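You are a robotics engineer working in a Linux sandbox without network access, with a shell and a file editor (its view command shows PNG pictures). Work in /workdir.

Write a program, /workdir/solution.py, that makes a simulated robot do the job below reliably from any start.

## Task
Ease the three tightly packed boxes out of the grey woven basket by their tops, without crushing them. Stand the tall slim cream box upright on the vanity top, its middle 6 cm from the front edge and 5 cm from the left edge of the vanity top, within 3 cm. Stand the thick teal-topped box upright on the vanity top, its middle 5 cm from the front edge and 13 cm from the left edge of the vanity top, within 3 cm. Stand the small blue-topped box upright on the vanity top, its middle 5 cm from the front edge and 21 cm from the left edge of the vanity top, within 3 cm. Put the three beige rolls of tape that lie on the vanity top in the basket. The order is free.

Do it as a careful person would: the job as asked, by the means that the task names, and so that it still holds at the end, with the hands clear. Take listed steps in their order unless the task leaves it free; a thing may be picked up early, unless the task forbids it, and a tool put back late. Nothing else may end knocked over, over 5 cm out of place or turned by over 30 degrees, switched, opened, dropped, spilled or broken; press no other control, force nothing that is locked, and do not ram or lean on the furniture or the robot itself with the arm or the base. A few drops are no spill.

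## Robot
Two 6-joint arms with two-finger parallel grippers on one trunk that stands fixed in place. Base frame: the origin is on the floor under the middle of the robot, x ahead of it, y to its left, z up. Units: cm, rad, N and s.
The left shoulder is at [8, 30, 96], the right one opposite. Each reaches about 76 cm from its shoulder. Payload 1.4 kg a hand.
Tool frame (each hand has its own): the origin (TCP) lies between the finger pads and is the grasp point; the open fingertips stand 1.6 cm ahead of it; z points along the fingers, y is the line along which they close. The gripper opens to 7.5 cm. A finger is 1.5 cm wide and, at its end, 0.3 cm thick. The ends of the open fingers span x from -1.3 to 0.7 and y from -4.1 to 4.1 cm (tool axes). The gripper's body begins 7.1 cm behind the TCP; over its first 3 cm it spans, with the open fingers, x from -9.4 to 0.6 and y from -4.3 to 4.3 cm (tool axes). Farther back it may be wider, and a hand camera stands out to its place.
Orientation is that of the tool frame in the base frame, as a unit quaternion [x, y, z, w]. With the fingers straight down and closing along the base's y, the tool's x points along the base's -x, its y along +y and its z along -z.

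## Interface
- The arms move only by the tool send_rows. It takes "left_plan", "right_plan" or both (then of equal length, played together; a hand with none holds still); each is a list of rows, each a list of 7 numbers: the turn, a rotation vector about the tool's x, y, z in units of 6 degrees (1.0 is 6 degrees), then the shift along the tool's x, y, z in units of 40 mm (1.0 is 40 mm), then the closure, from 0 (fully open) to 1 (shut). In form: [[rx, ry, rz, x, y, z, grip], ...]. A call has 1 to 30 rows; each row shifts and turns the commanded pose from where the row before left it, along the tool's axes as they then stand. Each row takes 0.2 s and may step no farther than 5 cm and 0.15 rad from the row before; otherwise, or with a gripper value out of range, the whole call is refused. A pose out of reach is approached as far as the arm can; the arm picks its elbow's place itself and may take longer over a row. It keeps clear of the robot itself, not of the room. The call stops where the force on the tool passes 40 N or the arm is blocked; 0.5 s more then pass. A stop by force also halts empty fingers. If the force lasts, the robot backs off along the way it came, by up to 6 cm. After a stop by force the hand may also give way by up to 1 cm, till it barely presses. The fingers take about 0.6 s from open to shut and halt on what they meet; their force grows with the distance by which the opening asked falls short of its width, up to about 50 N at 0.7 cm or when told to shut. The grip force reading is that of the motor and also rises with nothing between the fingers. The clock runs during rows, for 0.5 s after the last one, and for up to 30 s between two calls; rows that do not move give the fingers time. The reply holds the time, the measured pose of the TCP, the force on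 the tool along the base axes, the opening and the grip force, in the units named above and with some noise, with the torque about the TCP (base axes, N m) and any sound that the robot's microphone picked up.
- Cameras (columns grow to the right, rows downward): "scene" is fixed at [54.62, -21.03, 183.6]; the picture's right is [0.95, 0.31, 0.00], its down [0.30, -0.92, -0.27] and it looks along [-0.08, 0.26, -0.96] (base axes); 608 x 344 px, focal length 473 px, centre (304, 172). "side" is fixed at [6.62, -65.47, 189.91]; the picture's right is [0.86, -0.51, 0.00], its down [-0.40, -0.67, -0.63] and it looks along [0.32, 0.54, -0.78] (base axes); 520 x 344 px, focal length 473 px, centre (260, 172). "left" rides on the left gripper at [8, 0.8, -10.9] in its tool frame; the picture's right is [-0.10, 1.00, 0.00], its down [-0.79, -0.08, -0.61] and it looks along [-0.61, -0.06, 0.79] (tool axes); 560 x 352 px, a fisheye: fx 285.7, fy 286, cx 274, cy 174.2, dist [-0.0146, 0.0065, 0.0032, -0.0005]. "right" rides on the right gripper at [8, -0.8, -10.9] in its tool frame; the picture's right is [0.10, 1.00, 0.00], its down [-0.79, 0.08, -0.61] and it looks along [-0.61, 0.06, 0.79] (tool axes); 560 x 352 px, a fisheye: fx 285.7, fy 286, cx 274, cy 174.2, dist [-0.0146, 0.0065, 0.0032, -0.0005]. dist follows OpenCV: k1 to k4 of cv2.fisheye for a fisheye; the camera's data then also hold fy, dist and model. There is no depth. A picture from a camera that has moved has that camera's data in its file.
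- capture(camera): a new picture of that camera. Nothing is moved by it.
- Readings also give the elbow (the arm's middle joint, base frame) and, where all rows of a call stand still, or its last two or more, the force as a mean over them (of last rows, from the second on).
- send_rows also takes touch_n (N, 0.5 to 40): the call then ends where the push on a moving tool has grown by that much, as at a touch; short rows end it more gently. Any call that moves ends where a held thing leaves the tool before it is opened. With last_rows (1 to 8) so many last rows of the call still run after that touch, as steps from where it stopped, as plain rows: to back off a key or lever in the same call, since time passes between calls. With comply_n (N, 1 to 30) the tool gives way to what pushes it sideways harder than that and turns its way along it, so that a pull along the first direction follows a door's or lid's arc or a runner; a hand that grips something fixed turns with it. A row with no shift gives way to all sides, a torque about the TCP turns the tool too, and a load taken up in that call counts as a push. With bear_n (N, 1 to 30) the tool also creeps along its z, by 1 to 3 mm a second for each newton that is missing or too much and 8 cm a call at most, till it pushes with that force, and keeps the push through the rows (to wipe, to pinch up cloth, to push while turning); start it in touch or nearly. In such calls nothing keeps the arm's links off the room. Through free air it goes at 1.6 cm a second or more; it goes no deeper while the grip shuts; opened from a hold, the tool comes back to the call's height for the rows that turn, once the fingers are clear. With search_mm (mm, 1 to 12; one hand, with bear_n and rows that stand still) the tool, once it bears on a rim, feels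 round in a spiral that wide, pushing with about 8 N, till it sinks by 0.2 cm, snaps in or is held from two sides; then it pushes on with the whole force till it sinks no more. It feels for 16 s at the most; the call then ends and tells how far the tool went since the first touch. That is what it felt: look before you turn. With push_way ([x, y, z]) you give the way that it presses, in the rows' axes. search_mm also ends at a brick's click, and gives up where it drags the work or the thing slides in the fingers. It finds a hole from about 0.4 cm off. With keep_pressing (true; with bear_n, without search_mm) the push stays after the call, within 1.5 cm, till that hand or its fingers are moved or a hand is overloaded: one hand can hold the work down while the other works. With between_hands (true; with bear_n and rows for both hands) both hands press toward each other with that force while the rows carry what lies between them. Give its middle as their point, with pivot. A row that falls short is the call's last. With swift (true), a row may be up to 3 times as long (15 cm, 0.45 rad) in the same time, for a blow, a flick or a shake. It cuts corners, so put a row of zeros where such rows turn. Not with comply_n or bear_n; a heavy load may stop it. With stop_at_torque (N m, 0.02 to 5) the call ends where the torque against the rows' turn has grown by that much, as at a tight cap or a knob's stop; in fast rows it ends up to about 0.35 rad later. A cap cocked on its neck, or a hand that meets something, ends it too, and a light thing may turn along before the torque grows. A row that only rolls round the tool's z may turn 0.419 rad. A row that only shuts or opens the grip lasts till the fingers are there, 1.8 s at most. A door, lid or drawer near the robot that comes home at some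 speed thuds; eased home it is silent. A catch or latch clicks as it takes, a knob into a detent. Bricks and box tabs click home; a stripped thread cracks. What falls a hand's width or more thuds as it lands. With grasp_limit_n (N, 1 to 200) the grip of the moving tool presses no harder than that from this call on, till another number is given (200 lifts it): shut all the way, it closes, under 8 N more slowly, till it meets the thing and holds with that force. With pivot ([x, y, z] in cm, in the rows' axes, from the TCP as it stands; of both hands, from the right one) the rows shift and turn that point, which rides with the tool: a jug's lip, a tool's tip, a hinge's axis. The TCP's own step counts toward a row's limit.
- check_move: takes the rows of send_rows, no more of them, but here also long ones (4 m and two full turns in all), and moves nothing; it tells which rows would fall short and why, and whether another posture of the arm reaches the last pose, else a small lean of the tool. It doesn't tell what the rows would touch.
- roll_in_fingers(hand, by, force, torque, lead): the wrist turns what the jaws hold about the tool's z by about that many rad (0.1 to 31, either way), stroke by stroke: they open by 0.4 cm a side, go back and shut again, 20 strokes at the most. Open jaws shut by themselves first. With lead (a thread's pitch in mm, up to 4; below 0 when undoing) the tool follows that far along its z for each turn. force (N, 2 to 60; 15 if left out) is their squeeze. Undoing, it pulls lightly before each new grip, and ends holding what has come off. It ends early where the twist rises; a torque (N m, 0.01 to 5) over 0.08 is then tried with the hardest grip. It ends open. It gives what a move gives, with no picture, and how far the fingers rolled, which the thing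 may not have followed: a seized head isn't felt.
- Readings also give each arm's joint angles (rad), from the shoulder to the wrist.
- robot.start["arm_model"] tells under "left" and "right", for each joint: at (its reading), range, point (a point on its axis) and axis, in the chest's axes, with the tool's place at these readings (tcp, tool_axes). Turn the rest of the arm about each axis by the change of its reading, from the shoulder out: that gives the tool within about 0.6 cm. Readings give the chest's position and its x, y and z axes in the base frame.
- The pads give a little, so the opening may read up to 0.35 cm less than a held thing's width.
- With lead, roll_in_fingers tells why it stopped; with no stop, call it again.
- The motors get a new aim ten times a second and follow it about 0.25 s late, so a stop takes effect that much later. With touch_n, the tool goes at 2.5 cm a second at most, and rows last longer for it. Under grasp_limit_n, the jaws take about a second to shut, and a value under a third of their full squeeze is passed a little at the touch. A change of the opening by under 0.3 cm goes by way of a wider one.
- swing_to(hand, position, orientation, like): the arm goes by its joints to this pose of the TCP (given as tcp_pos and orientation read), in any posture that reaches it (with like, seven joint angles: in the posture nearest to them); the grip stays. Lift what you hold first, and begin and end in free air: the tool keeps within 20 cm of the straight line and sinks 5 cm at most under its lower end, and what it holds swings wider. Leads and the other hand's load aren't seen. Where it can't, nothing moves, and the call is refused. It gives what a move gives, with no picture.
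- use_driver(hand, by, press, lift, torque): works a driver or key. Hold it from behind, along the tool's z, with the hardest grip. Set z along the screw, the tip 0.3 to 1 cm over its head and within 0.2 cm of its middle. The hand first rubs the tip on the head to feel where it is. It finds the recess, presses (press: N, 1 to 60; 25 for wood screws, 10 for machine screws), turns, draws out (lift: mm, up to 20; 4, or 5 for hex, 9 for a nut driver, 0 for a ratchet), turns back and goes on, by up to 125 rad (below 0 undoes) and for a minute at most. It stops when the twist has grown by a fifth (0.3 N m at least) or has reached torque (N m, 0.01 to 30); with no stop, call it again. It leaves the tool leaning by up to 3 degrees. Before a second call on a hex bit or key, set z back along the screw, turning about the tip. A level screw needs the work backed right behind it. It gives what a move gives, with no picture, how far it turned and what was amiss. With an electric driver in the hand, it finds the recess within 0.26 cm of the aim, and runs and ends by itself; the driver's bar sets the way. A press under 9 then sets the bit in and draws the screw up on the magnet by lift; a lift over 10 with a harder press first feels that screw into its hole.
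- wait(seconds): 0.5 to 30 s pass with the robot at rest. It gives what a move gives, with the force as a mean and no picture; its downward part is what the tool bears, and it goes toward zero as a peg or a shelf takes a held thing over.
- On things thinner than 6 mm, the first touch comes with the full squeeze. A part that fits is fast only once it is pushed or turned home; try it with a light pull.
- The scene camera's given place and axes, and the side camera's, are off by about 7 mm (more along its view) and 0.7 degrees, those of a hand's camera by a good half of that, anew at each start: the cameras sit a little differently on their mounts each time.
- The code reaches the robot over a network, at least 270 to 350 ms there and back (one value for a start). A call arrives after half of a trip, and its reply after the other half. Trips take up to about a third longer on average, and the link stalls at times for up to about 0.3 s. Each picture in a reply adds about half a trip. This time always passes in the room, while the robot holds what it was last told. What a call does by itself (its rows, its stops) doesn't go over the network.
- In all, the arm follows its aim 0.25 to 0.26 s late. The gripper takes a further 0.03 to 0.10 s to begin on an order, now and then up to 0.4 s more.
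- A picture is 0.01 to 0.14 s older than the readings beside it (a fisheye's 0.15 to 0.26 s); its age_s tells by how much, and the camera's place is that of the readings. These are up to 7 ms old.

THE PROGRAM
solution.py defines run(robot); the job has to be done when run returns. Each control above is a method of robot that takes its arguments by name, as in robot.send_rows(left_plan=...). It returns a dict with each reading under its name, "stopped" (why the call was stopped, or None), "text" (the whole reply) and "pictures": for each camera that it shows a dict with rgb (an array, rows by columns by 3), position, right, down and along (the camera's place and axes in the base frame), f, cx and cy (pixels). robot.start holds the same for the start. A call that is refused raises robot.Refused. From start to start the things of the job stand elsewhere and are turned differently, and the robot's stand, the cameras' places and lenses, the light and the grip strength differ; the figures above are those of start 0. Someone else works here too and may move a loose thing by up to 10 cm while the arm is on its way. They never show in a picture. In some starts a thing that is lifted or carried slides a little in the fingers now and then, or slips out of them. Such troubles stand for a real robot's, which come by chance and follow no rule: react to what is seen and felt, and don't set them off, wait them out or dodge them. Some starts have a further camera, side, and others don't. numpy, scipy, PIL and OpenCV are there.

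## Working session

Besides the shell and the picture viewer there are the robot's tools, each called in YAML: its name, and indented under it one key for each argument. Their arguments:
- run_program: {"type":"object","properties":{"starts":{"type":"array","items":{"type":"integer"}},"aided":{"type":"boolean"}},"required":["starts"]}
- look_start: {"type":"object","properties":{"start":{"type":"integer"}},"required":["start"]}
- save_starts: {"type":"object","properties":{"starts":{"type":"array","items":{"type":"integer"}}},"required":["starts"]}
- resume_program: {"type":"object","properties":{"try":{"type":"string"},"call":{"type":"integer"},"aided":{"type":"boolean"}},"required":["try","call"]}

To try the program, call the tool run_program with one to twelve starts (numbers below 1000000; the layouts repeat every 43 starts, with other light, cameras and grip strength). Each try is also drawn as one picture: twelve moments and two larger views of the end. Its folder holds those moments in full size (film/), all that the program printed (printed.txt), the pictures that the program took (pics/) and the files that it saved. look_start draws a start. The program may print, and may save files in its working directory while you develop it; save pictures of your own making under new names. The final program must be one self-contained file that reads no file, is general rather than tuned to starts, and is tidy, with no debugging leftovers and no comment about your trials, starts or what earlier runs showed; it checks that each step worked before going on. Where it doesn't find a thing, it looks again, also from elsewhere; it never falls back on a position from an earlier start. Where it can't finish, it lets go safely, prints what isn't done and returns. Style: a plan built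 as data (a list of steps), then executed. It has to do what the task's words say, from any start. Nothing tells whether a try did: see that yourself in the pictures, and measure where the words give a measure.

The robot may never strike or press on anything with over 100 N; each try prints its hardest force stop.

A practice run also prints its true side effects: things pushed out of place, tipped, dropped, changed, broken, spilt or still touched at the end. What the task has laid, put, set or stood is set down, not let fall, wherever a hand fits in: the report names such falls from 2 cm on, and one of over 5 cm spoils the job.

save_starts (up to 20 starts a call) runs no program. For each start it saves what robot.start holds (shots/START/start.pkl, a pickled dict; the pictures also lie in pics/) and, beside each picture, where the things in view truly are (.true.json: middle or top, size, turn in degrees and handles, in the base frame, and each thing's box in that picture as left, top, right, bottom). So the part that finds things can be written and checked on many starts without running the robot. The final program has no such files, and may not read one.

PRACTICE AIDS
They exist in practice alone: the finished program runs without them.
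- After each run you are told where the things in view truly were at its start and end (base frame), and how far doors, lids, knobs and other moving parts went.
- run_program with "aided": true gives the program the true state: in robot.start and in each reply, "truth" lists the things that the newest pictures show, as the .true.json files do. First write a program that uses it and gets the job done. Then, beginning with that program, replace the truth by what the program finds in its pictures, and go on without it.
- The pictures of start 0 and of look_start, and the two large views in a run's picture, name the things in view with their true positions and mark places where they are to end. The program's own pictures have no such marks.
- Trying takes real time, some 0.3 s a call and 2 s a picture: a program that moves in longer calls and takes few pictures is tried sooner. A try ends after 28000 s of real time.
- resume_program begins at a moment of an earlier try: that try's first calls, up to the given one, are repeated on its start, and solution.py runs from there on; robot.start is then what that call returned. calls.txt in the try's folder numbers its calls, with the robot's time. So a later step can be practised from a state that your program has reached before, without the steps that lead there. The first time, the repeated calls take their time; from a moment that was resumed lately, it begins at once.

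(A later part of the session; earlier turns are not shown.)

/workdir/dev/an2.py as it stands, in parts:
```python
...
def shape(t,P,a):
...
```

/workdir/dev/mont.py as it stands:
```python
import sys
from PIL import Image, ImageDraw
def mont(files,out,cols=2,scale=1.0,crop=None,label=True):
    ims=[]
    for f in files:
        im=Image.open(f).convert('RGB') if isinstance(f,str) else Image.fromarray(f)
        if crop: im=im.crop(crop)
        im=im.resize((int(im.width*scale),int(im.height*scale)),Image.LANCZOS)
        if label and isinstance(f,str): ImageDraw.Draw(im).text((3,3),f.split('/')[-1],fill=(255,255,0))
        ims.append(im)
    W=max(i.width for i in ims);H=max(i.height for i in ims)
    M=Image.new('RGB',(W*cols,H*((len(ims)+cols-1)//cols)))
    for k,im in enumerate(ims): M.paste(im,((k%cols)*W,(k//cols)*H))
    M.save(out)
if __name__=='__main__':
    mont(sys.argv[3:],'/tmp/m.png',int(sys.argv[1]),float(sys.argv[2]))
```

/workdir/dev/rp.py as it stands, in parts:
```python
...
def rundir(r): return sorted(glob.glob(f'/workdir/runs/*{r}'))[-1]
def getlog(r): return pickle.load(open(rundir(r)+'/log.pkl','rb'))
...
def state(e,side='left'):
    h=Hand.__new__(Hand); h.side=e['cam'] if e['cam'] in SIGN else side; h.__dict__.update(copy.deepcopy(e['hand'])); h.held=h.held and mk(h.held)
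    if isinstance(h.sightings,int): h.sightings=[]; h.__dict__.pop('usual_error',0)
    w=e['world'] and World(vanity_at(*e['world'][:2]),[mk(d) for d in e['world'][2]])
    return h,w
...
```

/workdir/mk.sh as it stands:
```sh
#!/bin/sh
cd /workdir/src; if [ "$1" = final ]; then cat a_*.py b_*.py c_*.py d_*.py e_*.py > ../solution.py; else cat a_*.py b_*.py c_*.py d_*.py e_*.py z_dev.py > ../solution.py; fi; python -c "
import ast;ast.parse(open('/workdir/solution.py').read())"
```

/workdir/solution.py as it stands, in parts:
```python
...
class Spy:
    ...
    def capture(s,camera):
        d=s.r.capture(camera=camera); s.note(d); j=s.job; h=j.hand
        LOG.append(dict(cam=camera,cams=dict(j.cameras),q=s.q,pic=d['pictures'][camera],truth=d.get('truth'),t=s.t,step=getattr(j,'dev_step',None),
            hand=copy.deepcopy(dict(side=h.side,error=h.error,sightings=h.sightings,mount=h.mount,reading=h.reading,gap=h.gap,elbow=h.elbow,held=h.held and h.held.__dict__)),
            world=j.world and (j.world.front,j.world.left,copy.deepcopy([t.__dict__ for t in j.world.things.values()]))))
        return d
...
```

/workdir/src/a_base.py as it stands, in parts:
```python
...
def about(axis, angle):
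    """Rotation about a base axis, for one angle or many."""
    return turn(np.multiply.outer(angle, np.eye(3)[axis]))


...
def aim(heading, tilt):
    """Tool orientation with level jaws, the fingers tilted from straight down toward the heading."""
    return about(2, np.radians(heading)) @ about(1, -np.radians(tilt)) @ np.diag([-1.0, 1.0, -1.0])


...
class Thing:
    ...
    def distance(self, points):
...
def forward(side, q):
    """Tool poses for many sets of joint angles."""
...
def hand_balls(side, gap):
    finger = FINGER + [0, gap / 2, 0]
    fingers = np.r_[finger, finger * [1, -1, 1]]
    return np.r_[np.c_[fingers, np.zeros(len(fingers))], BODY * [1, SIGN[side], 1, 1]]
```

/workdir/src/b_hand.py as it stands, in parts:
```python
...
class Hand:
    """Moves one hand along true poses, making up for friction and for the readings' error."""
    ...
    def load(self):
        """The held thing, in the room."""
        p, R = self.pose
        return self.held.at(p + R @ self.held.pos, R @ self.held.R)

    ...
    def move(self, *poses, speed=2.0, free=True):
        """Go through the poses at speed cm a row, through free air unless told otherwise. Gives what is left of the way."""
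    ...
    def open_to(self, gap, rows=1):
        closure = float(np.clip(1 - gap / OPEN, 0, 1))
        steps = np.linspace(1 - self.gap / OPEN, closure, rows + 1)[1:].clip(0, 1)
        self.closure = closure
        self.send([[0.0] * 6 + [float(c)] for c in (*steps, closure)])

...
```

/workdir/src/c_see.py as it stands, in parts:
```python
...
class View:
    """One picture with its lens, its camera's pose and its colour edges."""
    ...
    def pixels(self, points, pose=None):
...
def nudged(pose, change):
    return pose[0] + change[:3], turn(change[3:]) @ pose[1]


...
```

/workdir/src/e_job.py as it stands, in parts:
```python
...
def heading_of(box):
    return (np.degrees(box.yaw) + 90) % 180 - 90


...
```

```bash
cd /workdir && head -36 runs/025_start104/log.txt | cut -c1-170; grep -v -E "look#[0-9]* fixed" runs/025_start108/log.txt | cut -c1-150 | awk '/== stand_box cream/{f=1} /== stand_box teal/{f=0} f' | head -24;  grep -v -E "look#[0-9]* fixed" runs/025_start101/log.txt | cut -c1-150 | awk '/== stow_roll/{f=1} f' | grep -v plan_roll
```

```text
    seek_basket 0.52
    seek roll 1 0.77 [66.1 3.0 85.8] 0
    seek roll 2 0.77 [61.3 -5.0 85.8] 0
    seek roll 3 0.75 [60.1 2.0 85.8] 0
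    find_mount left [8.44 0.72 -11.33]
    first_bearing 0.60
  look#1 t13 at [48.9 10.1 103.8] err [0.6 -0.1 -1.1] [2.5 4.8 -0.9]  tl:0.56[0.5 -1.0] cm:0.73[0.5 -1.0] be:0.64[0.4 -1.1] bt:0.58[0.5 -1.0] r1:0.63[0.5 -1.0] r2:0.67[0.
    bring_in_line 0.66
    bring_in_line 0.70
    seek_vanity 0.72
  look#3 fixed  tl:0.60[0.5 -1.0] cm:0.60[0.5 -1.0] be:0.45[0.4 -1.1] bt:0.31[0.5 -1.0] r1:0.71[0.5 -1.0] r2:0.71[0.5 -1.0] r3:0.69[0.5 -1.0]
  look#3 fixed  tl:0.54[0.5 -1.0] cm:0.69[0.5 -1.0] be:0.59[0.5 -1.1] bt:0.47[0.5 -1.0] r1:0.70[0.5 -1.0] r2:0.65[0.5 -1.0] r3:0.60[0.5 -1.0]
  survey shift [0.5 -1.0 0.0] F,L off [-0.1 -0.0] ['scene', 'side'] [] 7s
== stand_box cream t13
== use left t13
  look#4 fixed  tl:0.60 cm:0.60 be:0.45 bt:0.31 r1:0.71 r2:0.71 r3:0.69
  plan_box (81, 0.5, 3.0) 0.5s
  look#5 fixed  cm:0.49 be:0.45 bt:0.28 r1:0.71 r2:0.72 r3:0.69
  look#6 t22 at [68.0 11.3 106.6] err [0.6 -0.5 -2.3] [2.2 5.3 -0.9]  tl:0.58 cm:0.24
   TROUBLE in stand_box the cream is not where it should be
== recover t22
== overview t26
  look#8 fixed  tl:0.47 cm:0.61 be:0.46 bt:0.29 r1:0.71 r2:0.71 r3:0.69
  look#8 fixed  tl:0.53 cm:0.65 be:0.58 bt:0.47 r1:0.69 r2:0.65 r3:0.60
  look#9 t31 at [46.5 10.1 106.7] err [0.6 -0.0 -1.2] [2.8 4.7 -1.0]  tl:0.62 cm:0.71 be:0.63 bt:0.57 r1:0.62 r2:0.63 r3:0.68
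  look#11 fixed  tl:0.61 cm:0.59 be:0.46 bt:0.30 r1:0.71 r2:0.72 r3:0.69
  look#11 fixed  tl:0.53 cm:0.69 be:0.58 bt:0.47 r1:0.70 r2:0.65 r3:0.60
== stand_box cream t31
== use left t31
  look#12 fixed  tl:0.61 cm:0.60 be:0.45 bt:0.30 r1:0.71 r2:0.71 r3:0.69
  plan_box (81, 0.5, 3.0) 0.5s
  look#13 fixed  cm:0.46 be:0.45 bt:0.29 r1:0.71 r2:0.71 r3:0.69
  look#14 t41 at [68.0 11.5 107.9] err [0.7 -0.5 -2.3] [2.8 4.8 -0.8]  tl:0.43 cm:0.47[-1.3 0.2]
  look#15 t43 at [66.7 11.7 107.5] err [0.6 -0.5 -2.4] [3.0 4.9 -0.8]  tl:0.61 cm:0.57[-1.3 0.2]
  look#16 t48 at [68.9 11.5 103.7] err [0.7 -0.7 -2.5] [2.4 4.6 -1.1]  tl:0.47 cm:0.65[-0.8 0.1] be:0.51
  look#17 t51 at [69.5 11.8 104.3] err [0.7 -0.6 -2.5] [2.9 4.7 -1.0]  tl:0.49 cm:0.73[-0.7 0.1]
== stand_box cream t13
== use left t13
  plan_box (72, 1.5, 3.0) 0.8s
  look#6 t23 at [59.7 8.5 108.6] err [0.2 0.9 1.1] [-3.6 -2.2 1.1]  tl:0.03 cm:0.55
  look#7 t26 at [61.7 7.9 104.9] err [-0.1 1.2 1.4] [-3.5 -2.3 0.7]  tl:0.70 cm:0.61
  look#8 t28 at [62.0 7.7 104.3] err [-0.1 1.2 1.4] [-3.3 -2.4 0.7]  tl:0.77 cm:0.72
  look#9 t33 at [63.7 7.7 102.1] err [-0.1 1.2 1.4] [-3.4 -2.6 0.7]  tl:0.80 cm:0.74 be:0.63
  look#10 t35 at [63.6 7.8 101.8] err [-0.1 1.3 1.4] [-3.3 -2.9 0.6]  tl:0.78 cm:0.76 be:0.60 bt:0.61
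  take cream gap 2.92
      ~cream [62.7, 6.2, 97.1] -1.0 0
    load 0.51 depth 0.7 tilt 4 off[-0.8 0.1 -0.2] 0.2s
  look#11 t41 at [63.7 7.7 106.7] err [0.0 1.2 1.4] [-3.3 -3.2 0.7]  tl:0.66
   TROUBLE in stand_box the cream has slid down in the fingers
== recover t41
== put_down t44
      ~cream [62.5, 6.3, 94.6] -1.0 2
    load 0.68 depth 0.4 tilt 2 off[-0.7 -0.3 -0.4] 0.2s
  look#12 t54 at [63.1 7.8 104.2] err [-0.1 1.2 1.4] [-3.3 -2.7 0.7]  tl:0.76
== overview t58
      ~cream [62.8, 6.3, 94.5] 0.0 0
  look#15 t63 at [37.0 6.1 107.5] err [0.2 -0.0 0.7] [-4.2 -1.8 1.0]  tl:0.62 be:0.65 bt:0.54 r1:0.69 r2:0.61 r3:0.66 cm:0.59[-1.1 -0.2]
== stand_box cream t63
== use left t63
  plan_box (72, 1.5, 3.0) 0.7s
== stow_roll t343
  plan_drop left [-2.7 -1.2 100.8] az 0 tilt 74
  plan_drop right [-1.7 -1.7 94.6] az 30 tilt 70
== use right t343
    find_mount right [8.17 -0.66 -11.35]
    first_bearing 0.63
  look#84 t358 at [46.4 -5.4 106.7] err [-0.0 -0.2 0.1] [-0.1 0.3 0.2]  bt:0.27 r1:0.61 r2:0.64 r3:0.66 cm:0.74 tl:0.69 be:0.68
  look#86 t365 at [57.8 -9.4 93.9] err [0.0 -0.2 -0.1] [0.4 -0.0 0.2]  bt:0.36 r1:0.64 r2:0.69 r3:0.63 cm:0.66 tl:0.68 be:0.71
  look#87 t369 at [58.8 -8.6 89.8] err [0.1 -0.5 -0.1] [0.3 0.0 0.1]  bt:0.08 r1:0.58 r2:0.66 r3:0.63 cm:0.69 tl:0.59 be:0.61
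      ~blue [62.1, 0.4, 89.9] -2.0 3
  look#88 t376 at [59.4 -7.7 86.9] err [0.0 -0.2 -0.1] [0.2 0.1 0.2]  bt:0.06 r1:0.59 r2:0.66 r3:0.60 cm:0.64 tl:0.57 be:0.56
      ~blue [62.1, 0.3, 89.9] -2.0 1
  look#89 t382 at [60.0 -7.7 87.3] err [0.1 -0.4 -0.3] [-0.0 0.4 0.1]  bt:0.06 r1:0.60 r2:0.63 r3:0.58 cm:0.63 tl:0.59 be:0.48
  look#90 t386 at [59.8 -7.7 87.2] err [0.1 -0.5 -0.2] [0.1 0.2 -0.1]  bt:0.05 r1:0.61 r2:0.66 r3:0.63 cm:0.65 tl:0.62 be:0.59
  take roll 3 gap 5.0
  plan_drop right [-1.7 -1.7 94.9] az 30 tilt 70
    route slow 5.5s 3
      ~roll [70.3, 2.8, 95.9] 38
    load 0.55 depth 2.7 tilt -35 off[0.4 -0.1 0.3] 0.2s
  look#91 t405 at [69.5 2.1 97.4] err [-0.0 -0.2 -0.4] [0.2 0.5 0.1]  bt:0.45 tl:0.61 be:0.65
  plan_drop right [-2.1 -1.5 94.9] az 35 tilt 70
      ~roll [70.3, 6.1, 86.2] 180
== stow_roll t415
  plan_drop left [-2.6 -0.6 100.7] az 0 tilt 70
  plan_drop right [-1.6 -1.7 94.6] az 30 tilt 70
== use right t415
  look#97 t424 at [56.0 -14.1 93.6] err [-0.1 -0.3 -0.0] [0.2 0.2 0.5]  bt:0.34[-0.5 -0.1] r1:0.55 r2:0.49 cm:0.75 tl:0.76 be:0.70
  look#98 t429 at [58.2 -13.9 89.8] err [-0.1 -0.3 -0.1] [0.1 0.2 0.6]  bt:0.36 r1:0.49 r2:0.46 cm:0.76 tl:0.77 be:0.66
  look#99 t435 at [59.5 -13.8 87.1] err [-0.0 -0.4 -0.1] [0.1 0.1 0.5]  bt:0.37 r1:0.42 r2:0.54 cm:0.65 tl:0.78 be:0.64
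  look#100 t441 at [59.2 -13.8 87.1] err [-0.1 -0.3 -0.1] [0.0 0.1 0.6]  bt:0.41 r1:0.40 r2:0.55 cm:0.70 tl:0.78 be:0.64
  take roll 2 gap 5.06
  plan_drop right [-0.2 -1.7 94.8] az 25 tilt 74
    route slow 1.6s 2
      ~roll [72.6, 2.4, 96.8] 24
    load 0.71 depth 2.2 tilt -22 off[0.1 0.4 0.0] 0.2s
  look#101 t455 at [71.6 1.8 97.7] err [0.1 -0.5 -0.3] [-0.2 0.1 0.3]  bt:0.56 tl:0.70 be:0.58
  plan_drop right [-2.9 -2.4 95.0] az 25 tilt 66
      ~roll [71.2, 1.7, 87.0] 22
== stow_roll t467
  plan_drop left [-2.6 -0.6 100.7] az 0 tilt 70
  plan_drop right [-1.7 -1.7 94.9] az 30 tilt 70
== use right t467
  look#107 t476 at [61.5 -7.6 93.8] err [-0.1 -0.3 -0.1] [-0.1 -0.0 0.9]  bt:0.38 r1:0.56 cm:0.76 tl:0.80 be:0.67
  look#108 t482 at [63.6 -7.2 89.6] err [-0.2 -0.3 -0.1] [-0.3 0.1 0.8]  bt:0.44 r1:0.51 cm:0.66 tl:0.77 be:0.71
  look#109 t485 at [64.8 -6.8 86.7] err [-0.1 -0.3 -0.1] [-0.1 0.1 0.6]  bt:0.47 cm:0.64 tl:0.65 be:0.63
  take roll 1 gap 4.95
  plan_drop right [0.9 -2.8 95.2] az 25 tilt 78
      ~roll [73.0, 1.2, 96.5] 12
    load 0.64 depth 1.7 tilt -11 off[-0.1 0.0 -0.0] 0.1s
  look#110 t494 at [72.4 0.7 97.4] err [0.1 -0.5 -0.3] [-0.2 0.0 0.2]  bt:0.59 tl:0.73 be:0.75
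  plan_drop right [0.1 -2.2 95.0] az 25 tilt 74
      ~roll [74.1, 0.5, 87.5] 34
== overview t503
    route slow 4.2s 2
  look#116 t515 at [46.0 -5.6 107.2] err [0.1 -0.1 0.1] [-0.2 0.4 0.5]  bt:0.26 cm:0.72 tl:0.70 be:0.69
end t 515.3
```

```bash
cd /workdir && grep -A1 "== use right" runs/025_start101/log.txt | head -3; grep "plan_roll" runs/025_start101/log.txt | sed -n 7p; cat > /tmp/t28.py <<'EOF'
import sys; sys.path.insert(0,'/workdir/dev')
from rp import *
Lg=getlog('025_start101')
for k in (87,88,89,90):
    h,w=state(Lg[k]); p,R=h.pose; b=hand_balls('right',h.gap); d=w['blue'].distance(p+b[:,:3]@R.T)-b[:,3]
    print(k,p,h.gap,np.degrees(np.arctan2(R[1,2],R[0,2])),d.min(),b[d.argmin()],w['blue'].pos,heading_of(w['blue']))
M=pickle.load(open(rundir('025_start101')+'/moves.pkl','rb'))
for m in [m for m in M if m['side']=='right'][:16]: print(forward('right',m['end'][None])[0][0],m['left'],m['k'])
EOF
python /tmp/t28.py;  python dev/rp.py 025_start101 87 88
```

```text
== use right t343
    find_mount right [8.17 -0.66 -11.35]
--
  plan_roll right roll 3 [59.8 -7.6 85.8] 0.56 [40 30]
87 [58.66 -8.38 89.86] 6.5 40.547494802094576 3.606200535703694 [-4.3   3.71 -3.7   0.  ] [62.25  0.15 89.9 ] -0.29993680805988276
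88 [59.55 -7.96 86.93] 6.5 40.20332322385372 2.5039980426280293 [-5.77  4.75 -6.47  0.  ] [62.28  0.18 89.9 ] -0.3523358721134855
89 [59.92 -7.49 87.46] 6.5 40.07272799409651 2.2799946251871566 [-5.53  4.25 -5.83  0.  ] [62.26  0.25 89.9 ] -0.3026505839021354
90 [59.77 -7.65 87.1 ] 6.5 40.19309567424756 2.3034227093883364 [-5.53  4.25 -5.83  0.  ] [62.29  0.2  89.9 ] -0.39172176396594693
[ 28.   -39.99  95.9 ] [ 0.   -0.01  0.1 ] {'speed': 3}
[ 46.34  -5.27 106.6 ] [-0.23 -0.24  0.4 ] {'speed': 2.5}
[57.77 -9.22 93.99] [-0.31 -0.22 -0.18] {'speed': 2.5}
[58.66 -8.17 89.93] [ 0.19 -0.04 -0.04] {'speed': 1.0}
[59.86 -6.95 87.55] [-0.18 -0.2  -0.33] {'speed': 1.0}
[60.09 -7.14 86.9 ] [-0.41 -0.01  0.32] {'speed': 1.0}
[59.35 -7.15 86.86] [ 0.33 -0.    0.36] {'speed': 1.0}
[59.42 -7.5  87.06] [0.26 0.35 0.16] {'speed': 1.0}
[59.76 -7.43 87.1 ] [0.03 0.05 0.13] {'speed': 1.0}
[59.74 -7.27 87.33] [ 0.05 -0.11 -0.1 ] {'speed': 1.0}
[59.89 -7.39 87.69] [-0.1   0.01 -0.46] {'speed': 1.0}
[59.9  -7.24 87.6 ] [-0.11 -0.14 -0.37] {'speed': 1.0}
[59.69 -7.27 86.95] [0.05 0.08 0.45] {'speed': 1.0}
[59.71 -7.23 87.41] [ 0.03  0.04 -0.01] {'speed': 1.0}
[59.16 -7.79 91.25] [-0.05 -0.01  0.47] {'speed': 1.0}
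[69.47  2.26 97.85] [0.31 0.07 0.27] {'speed': 1.8}
```

View /tmp/m.png

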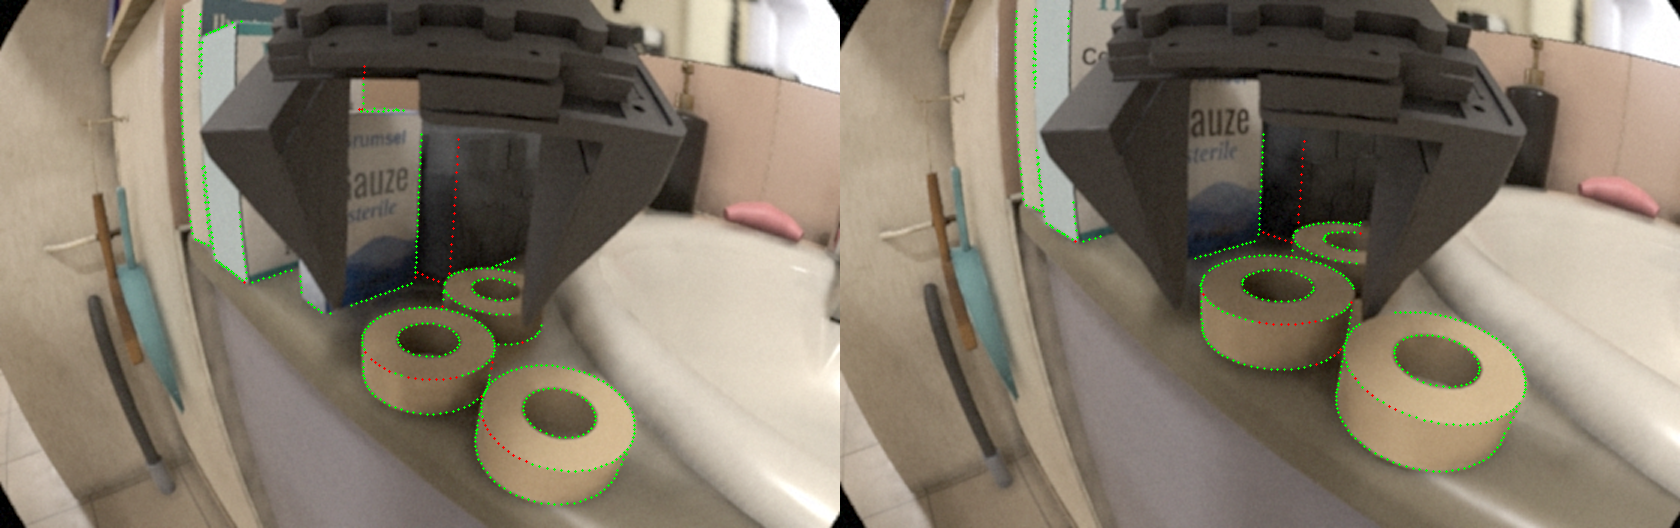

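```bash
cd /workdir && cat src/a_base.py src/b_hand.py src/c_see.py > solution.py && cat >> solution.py <<'EOF'
import pickle
def run(robot):
    l,r=Hand(robot,'left'),Hand(robot,'right'); out=[]
    l.move((np.array([33,14,101.]),aim(-85,56)),speed=3)
    r.move((np.array([38,-14,96.]),aim(0,60)),speed=3)
    for name,p,R,gap in (('side',[40,0,93],aim(0,90),7.5),('top',[40,-3,95],aim(0,90)@about(2,np.pi/2),7.5),('top2',[40,-3,95],aim(0,90)@about(2,np.pi/2),3.0),
                     ('under',[40,3,95],aim(0,90)@about(2,-np.pi/2),7.5),('side2',[40,-2,93],aim(0,90),7.5),('front',[35,3,91],aim(70,90),7.5),('front2',[35,3,91],aim(70,90),3.0)):
        try:
            r.move((np.array(p,float),R),speed=3); r.open_to(gap)
            pic=robot.capture(camera='left')['pictures']['left']
            out.append((name,pic,r.pose,r.gap))
        except Trouble as e: print(name,e)
    pickle.dump(out,open('hand.pkl','wb'))
EOF
```

```text
(no output)
```

run_program:
  starts: [101]
  aided: true

```text
start 101: the program ran to its end; ended at 38 s after 20 calls; force stops 0; side effects: none; picture: runs/027_start101/film.png
truly, at the start (base frame, cm): scent refill box middle [72.2, 2.2, 94.5], turned 0.0 degrees; vanity top left end top [71.0, 8.5, 85.0], turned -90.0 degrees; cotton buds box middle [72.2, 6.6, 92.8], turned 0.0 degrees; gauze box middle [72.2, -0.7, 90.3], turned 0.0 degrees; plaster tape roll middle [65.5, -6.5, 85.8], turned -90.0 degrees; woven basket middle [72.2, 3.5, 89.4], turned -90.0 degrees; plaster tape roll middle [59.7, -7.5, 85.8], turned -90.0 degrees; plaster tape roll middle [59.7, -13.5, 85.8], turned -90.0 degrees; hand brush middle [50.2, 48.2, 74.8], turned -90.0 degrees; dustpan middle [53.2, 48.2, 73.6], turned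 -90.0 degrees; candle glass middle [64.8, 35.8, 111.7], turned -90.0 degrees; first aid tin middle [61.2, 46.8, 111.1], turned -90.0 degrees; first aid tin lid middle [61.2, 46.8, 115.5], turned to -0.0 degrees (shut 0.0, open 100.0)
truly, at the end (base frame, cm): scent refill box middle [72.2, 2.2, 94.5], turned 0.0 degrees; vanity top left end top [71.0, 8.5, 85.0], turned -90.0 degrees; cotton buds box middle [72.2, 6.6, 92.8], turned 0.0 degrees; gauze box middle [72.2, -0.7, 90.3], turned 0.0 degrees; plaster tape roll middle [65.5, -6.5, 85.8], turned -90.0 degrees; woven basket middle [72.2, 3.5, 89.4], turned -90.0 degrees; plaster tape roll middle [59.7, -7.5, 85.8], turned -90.0 degrees; plaster tape roll middle [59.7, -13.5, 85.8], turned -90.0 degrees; room spray bottle middle [65.4, 23.3, 117.9], turned -160.0 degrees; candle glass middle [64.8, 35.8, 111.7], turned -90.0 degrees; spray trigger middle [64.5, 25.8, 123.8], turned to -0.0 degrees (shut 0.0, open 22.0); first aid tin middle [61.2, 46.8, 111.1], turned -90.0 degrees
truly, parts that move: first aid tin lid turns from 0 (shut) to 100 (open) degrees: -0 at the start, -0 to -0 on the way, -0 at the end; spray trigger turns from 0 (shut) to 22 (open) degrees: -0 at the start, -0 to -0 on the way, -0 at the end
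under the way leads out of reach
```

```bash
cd /workdir && ./mk.sh && cat > /tmp/t29.py <<'EOF'
import sys; sys.path.insert(0,'/workdir/dev')
from rp import *
o=pickle.load(open(rundir('027_start101')+'/hand.pkl','rb'))
ims=[]
for n,pic,pose,gap in o:
    im=np.asarray(pic['rgb']); im=(255*(im/255.)**.55).astype(np.uint8)[::-1,::-1].copy(); cv2.putText(im,n,(5,20),0,.7,(255,0,0),2); ims.append(im)
mont(ims,'/tmp/m.png',3)
EOF
python /tmp/t29.py
```

```text
(no output)
```

View /tmp/m.png

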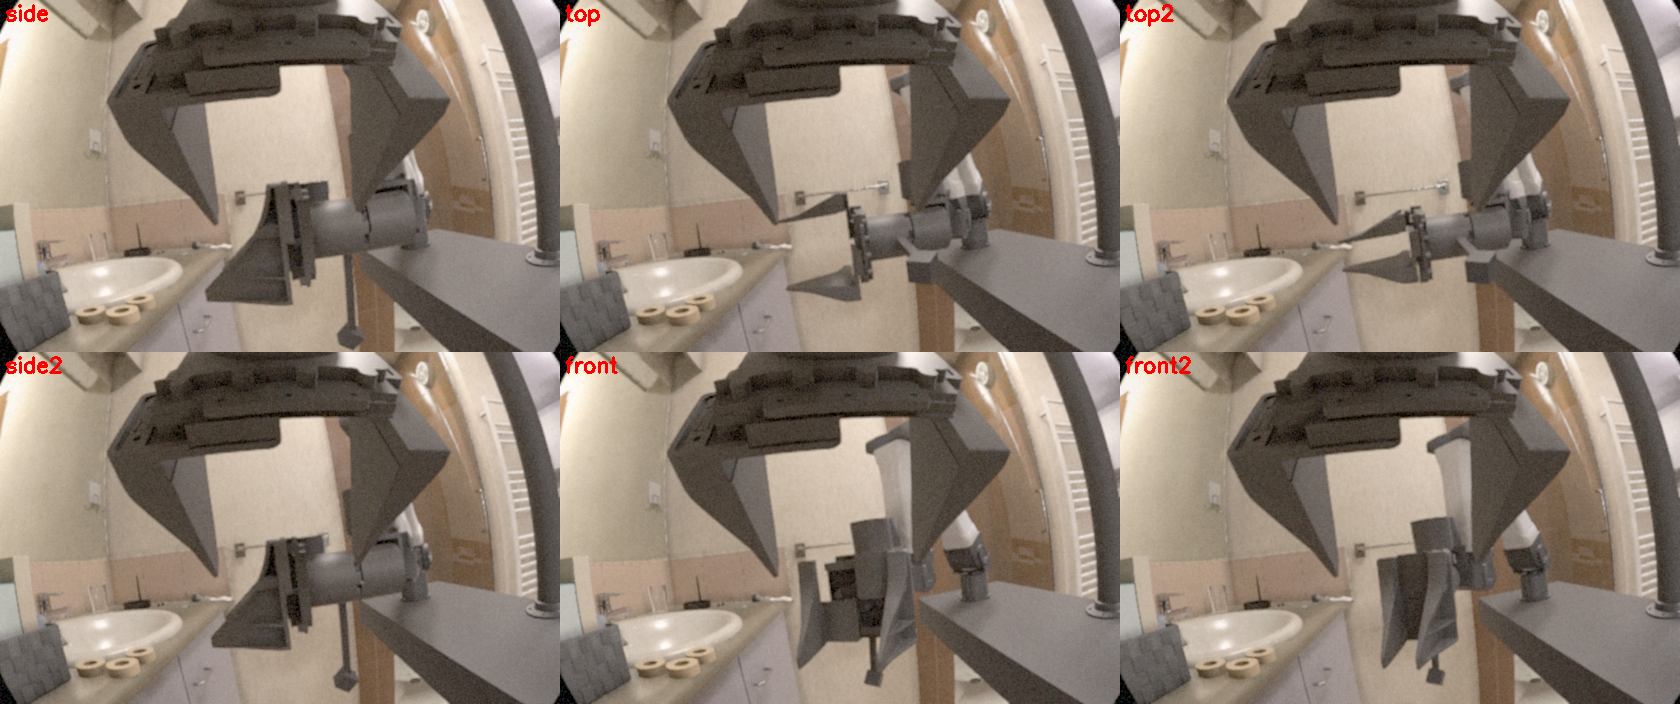

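```bash
cd /workdir && cat > /tmp/t29.py <<'EOF'
import sys; sys.path.insert(0,'/workdir/dev')
from rp import *
from scipy.optimize import least_squares
o=pickle.load(open(rundir('027_start101')+'/hand.pkl','rb'))
ims=[]; sc=4
# hand-picked fingertip lower corners (flipped picture px): near finger, far finger
tips={'side':[(207,299)],'top':[(788-560,288),(780-560,222)],'front':[(879-560,672-352),(798-560,667-352)]}
for n,pic,pose,gap in o:
    if n not in tips: continue
    v=View(pic); H,W=v.rgb.shape[:2]; p,R=pose
    T=np.array([[.72,-gap/2,1.6],[.72,gap/2,1.6]]); T=p+T@R.T
    uv=np.array([W-1,H-1])-v.pixels(T); 
    if n=='side': T=T[[np.argmax(T[:,1])]]
    elif n=='top': T=T[np.argsort(-uv[:,1])]
    else: T=T[np.argsort(-uv[:,0])]
    f=lambda x:np.r_[((np.array([W-1,H-1])-v.pixels(T,nudged(v.pose,x)))-tips[n]).ravel(),x[:3]*1,x[3:]*20]
    x=least_squares(f,np.zeros(6)).x; v.pose=nudged(v.pose,x); print(n,x)
    im=np.asarray(pic['rgb']); im=(255*(im/255.)**.5).astype(np.uint8)[::-1,::-1].copy(); im=cv2.resize(im,None,fx=sc,fy=sc,interpolation=cv2.INTER_CUBIC); raw=im.copy()
    b=hand_balls('right',gap); P=p+b[:,:3]@R.T; uv=(np.array([W-1,H-1])-v.pixels(P)+.5)*sc
    for (u,w),r,q,bb in zip(uv,b[:,3],P,b): cv2.circle(im,(int(u),int(w)),max(1,int(r*286*sc/np.linalg.norm(q-v.pose[0]))),(255,0,0) if bb[2]>-7.05 else (0,255,0),1)
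    ims+=[raw[160*sc:350*sc,200*sc:420*sc],im[160*sc:350*sc,200*sc:420*sc]]
mont([cv2.resize(i,None,fx=.75,fy=.75,interpolation=cv2.INTER_AREA) for i in ims[::2]+ims[1::2]],'/tmp/m.png',3)
EOF
python /tmp/t29.py
```

```text
side [ 0.23 -0.02  0.28 -0.02 -0.01  0.01]
top [ 0.2   0.09  0.3  -0.02 -0.02  0.02]
front [ 0.48 -0.26 -0.15 -0.01 -0.04 -0.  ]
```

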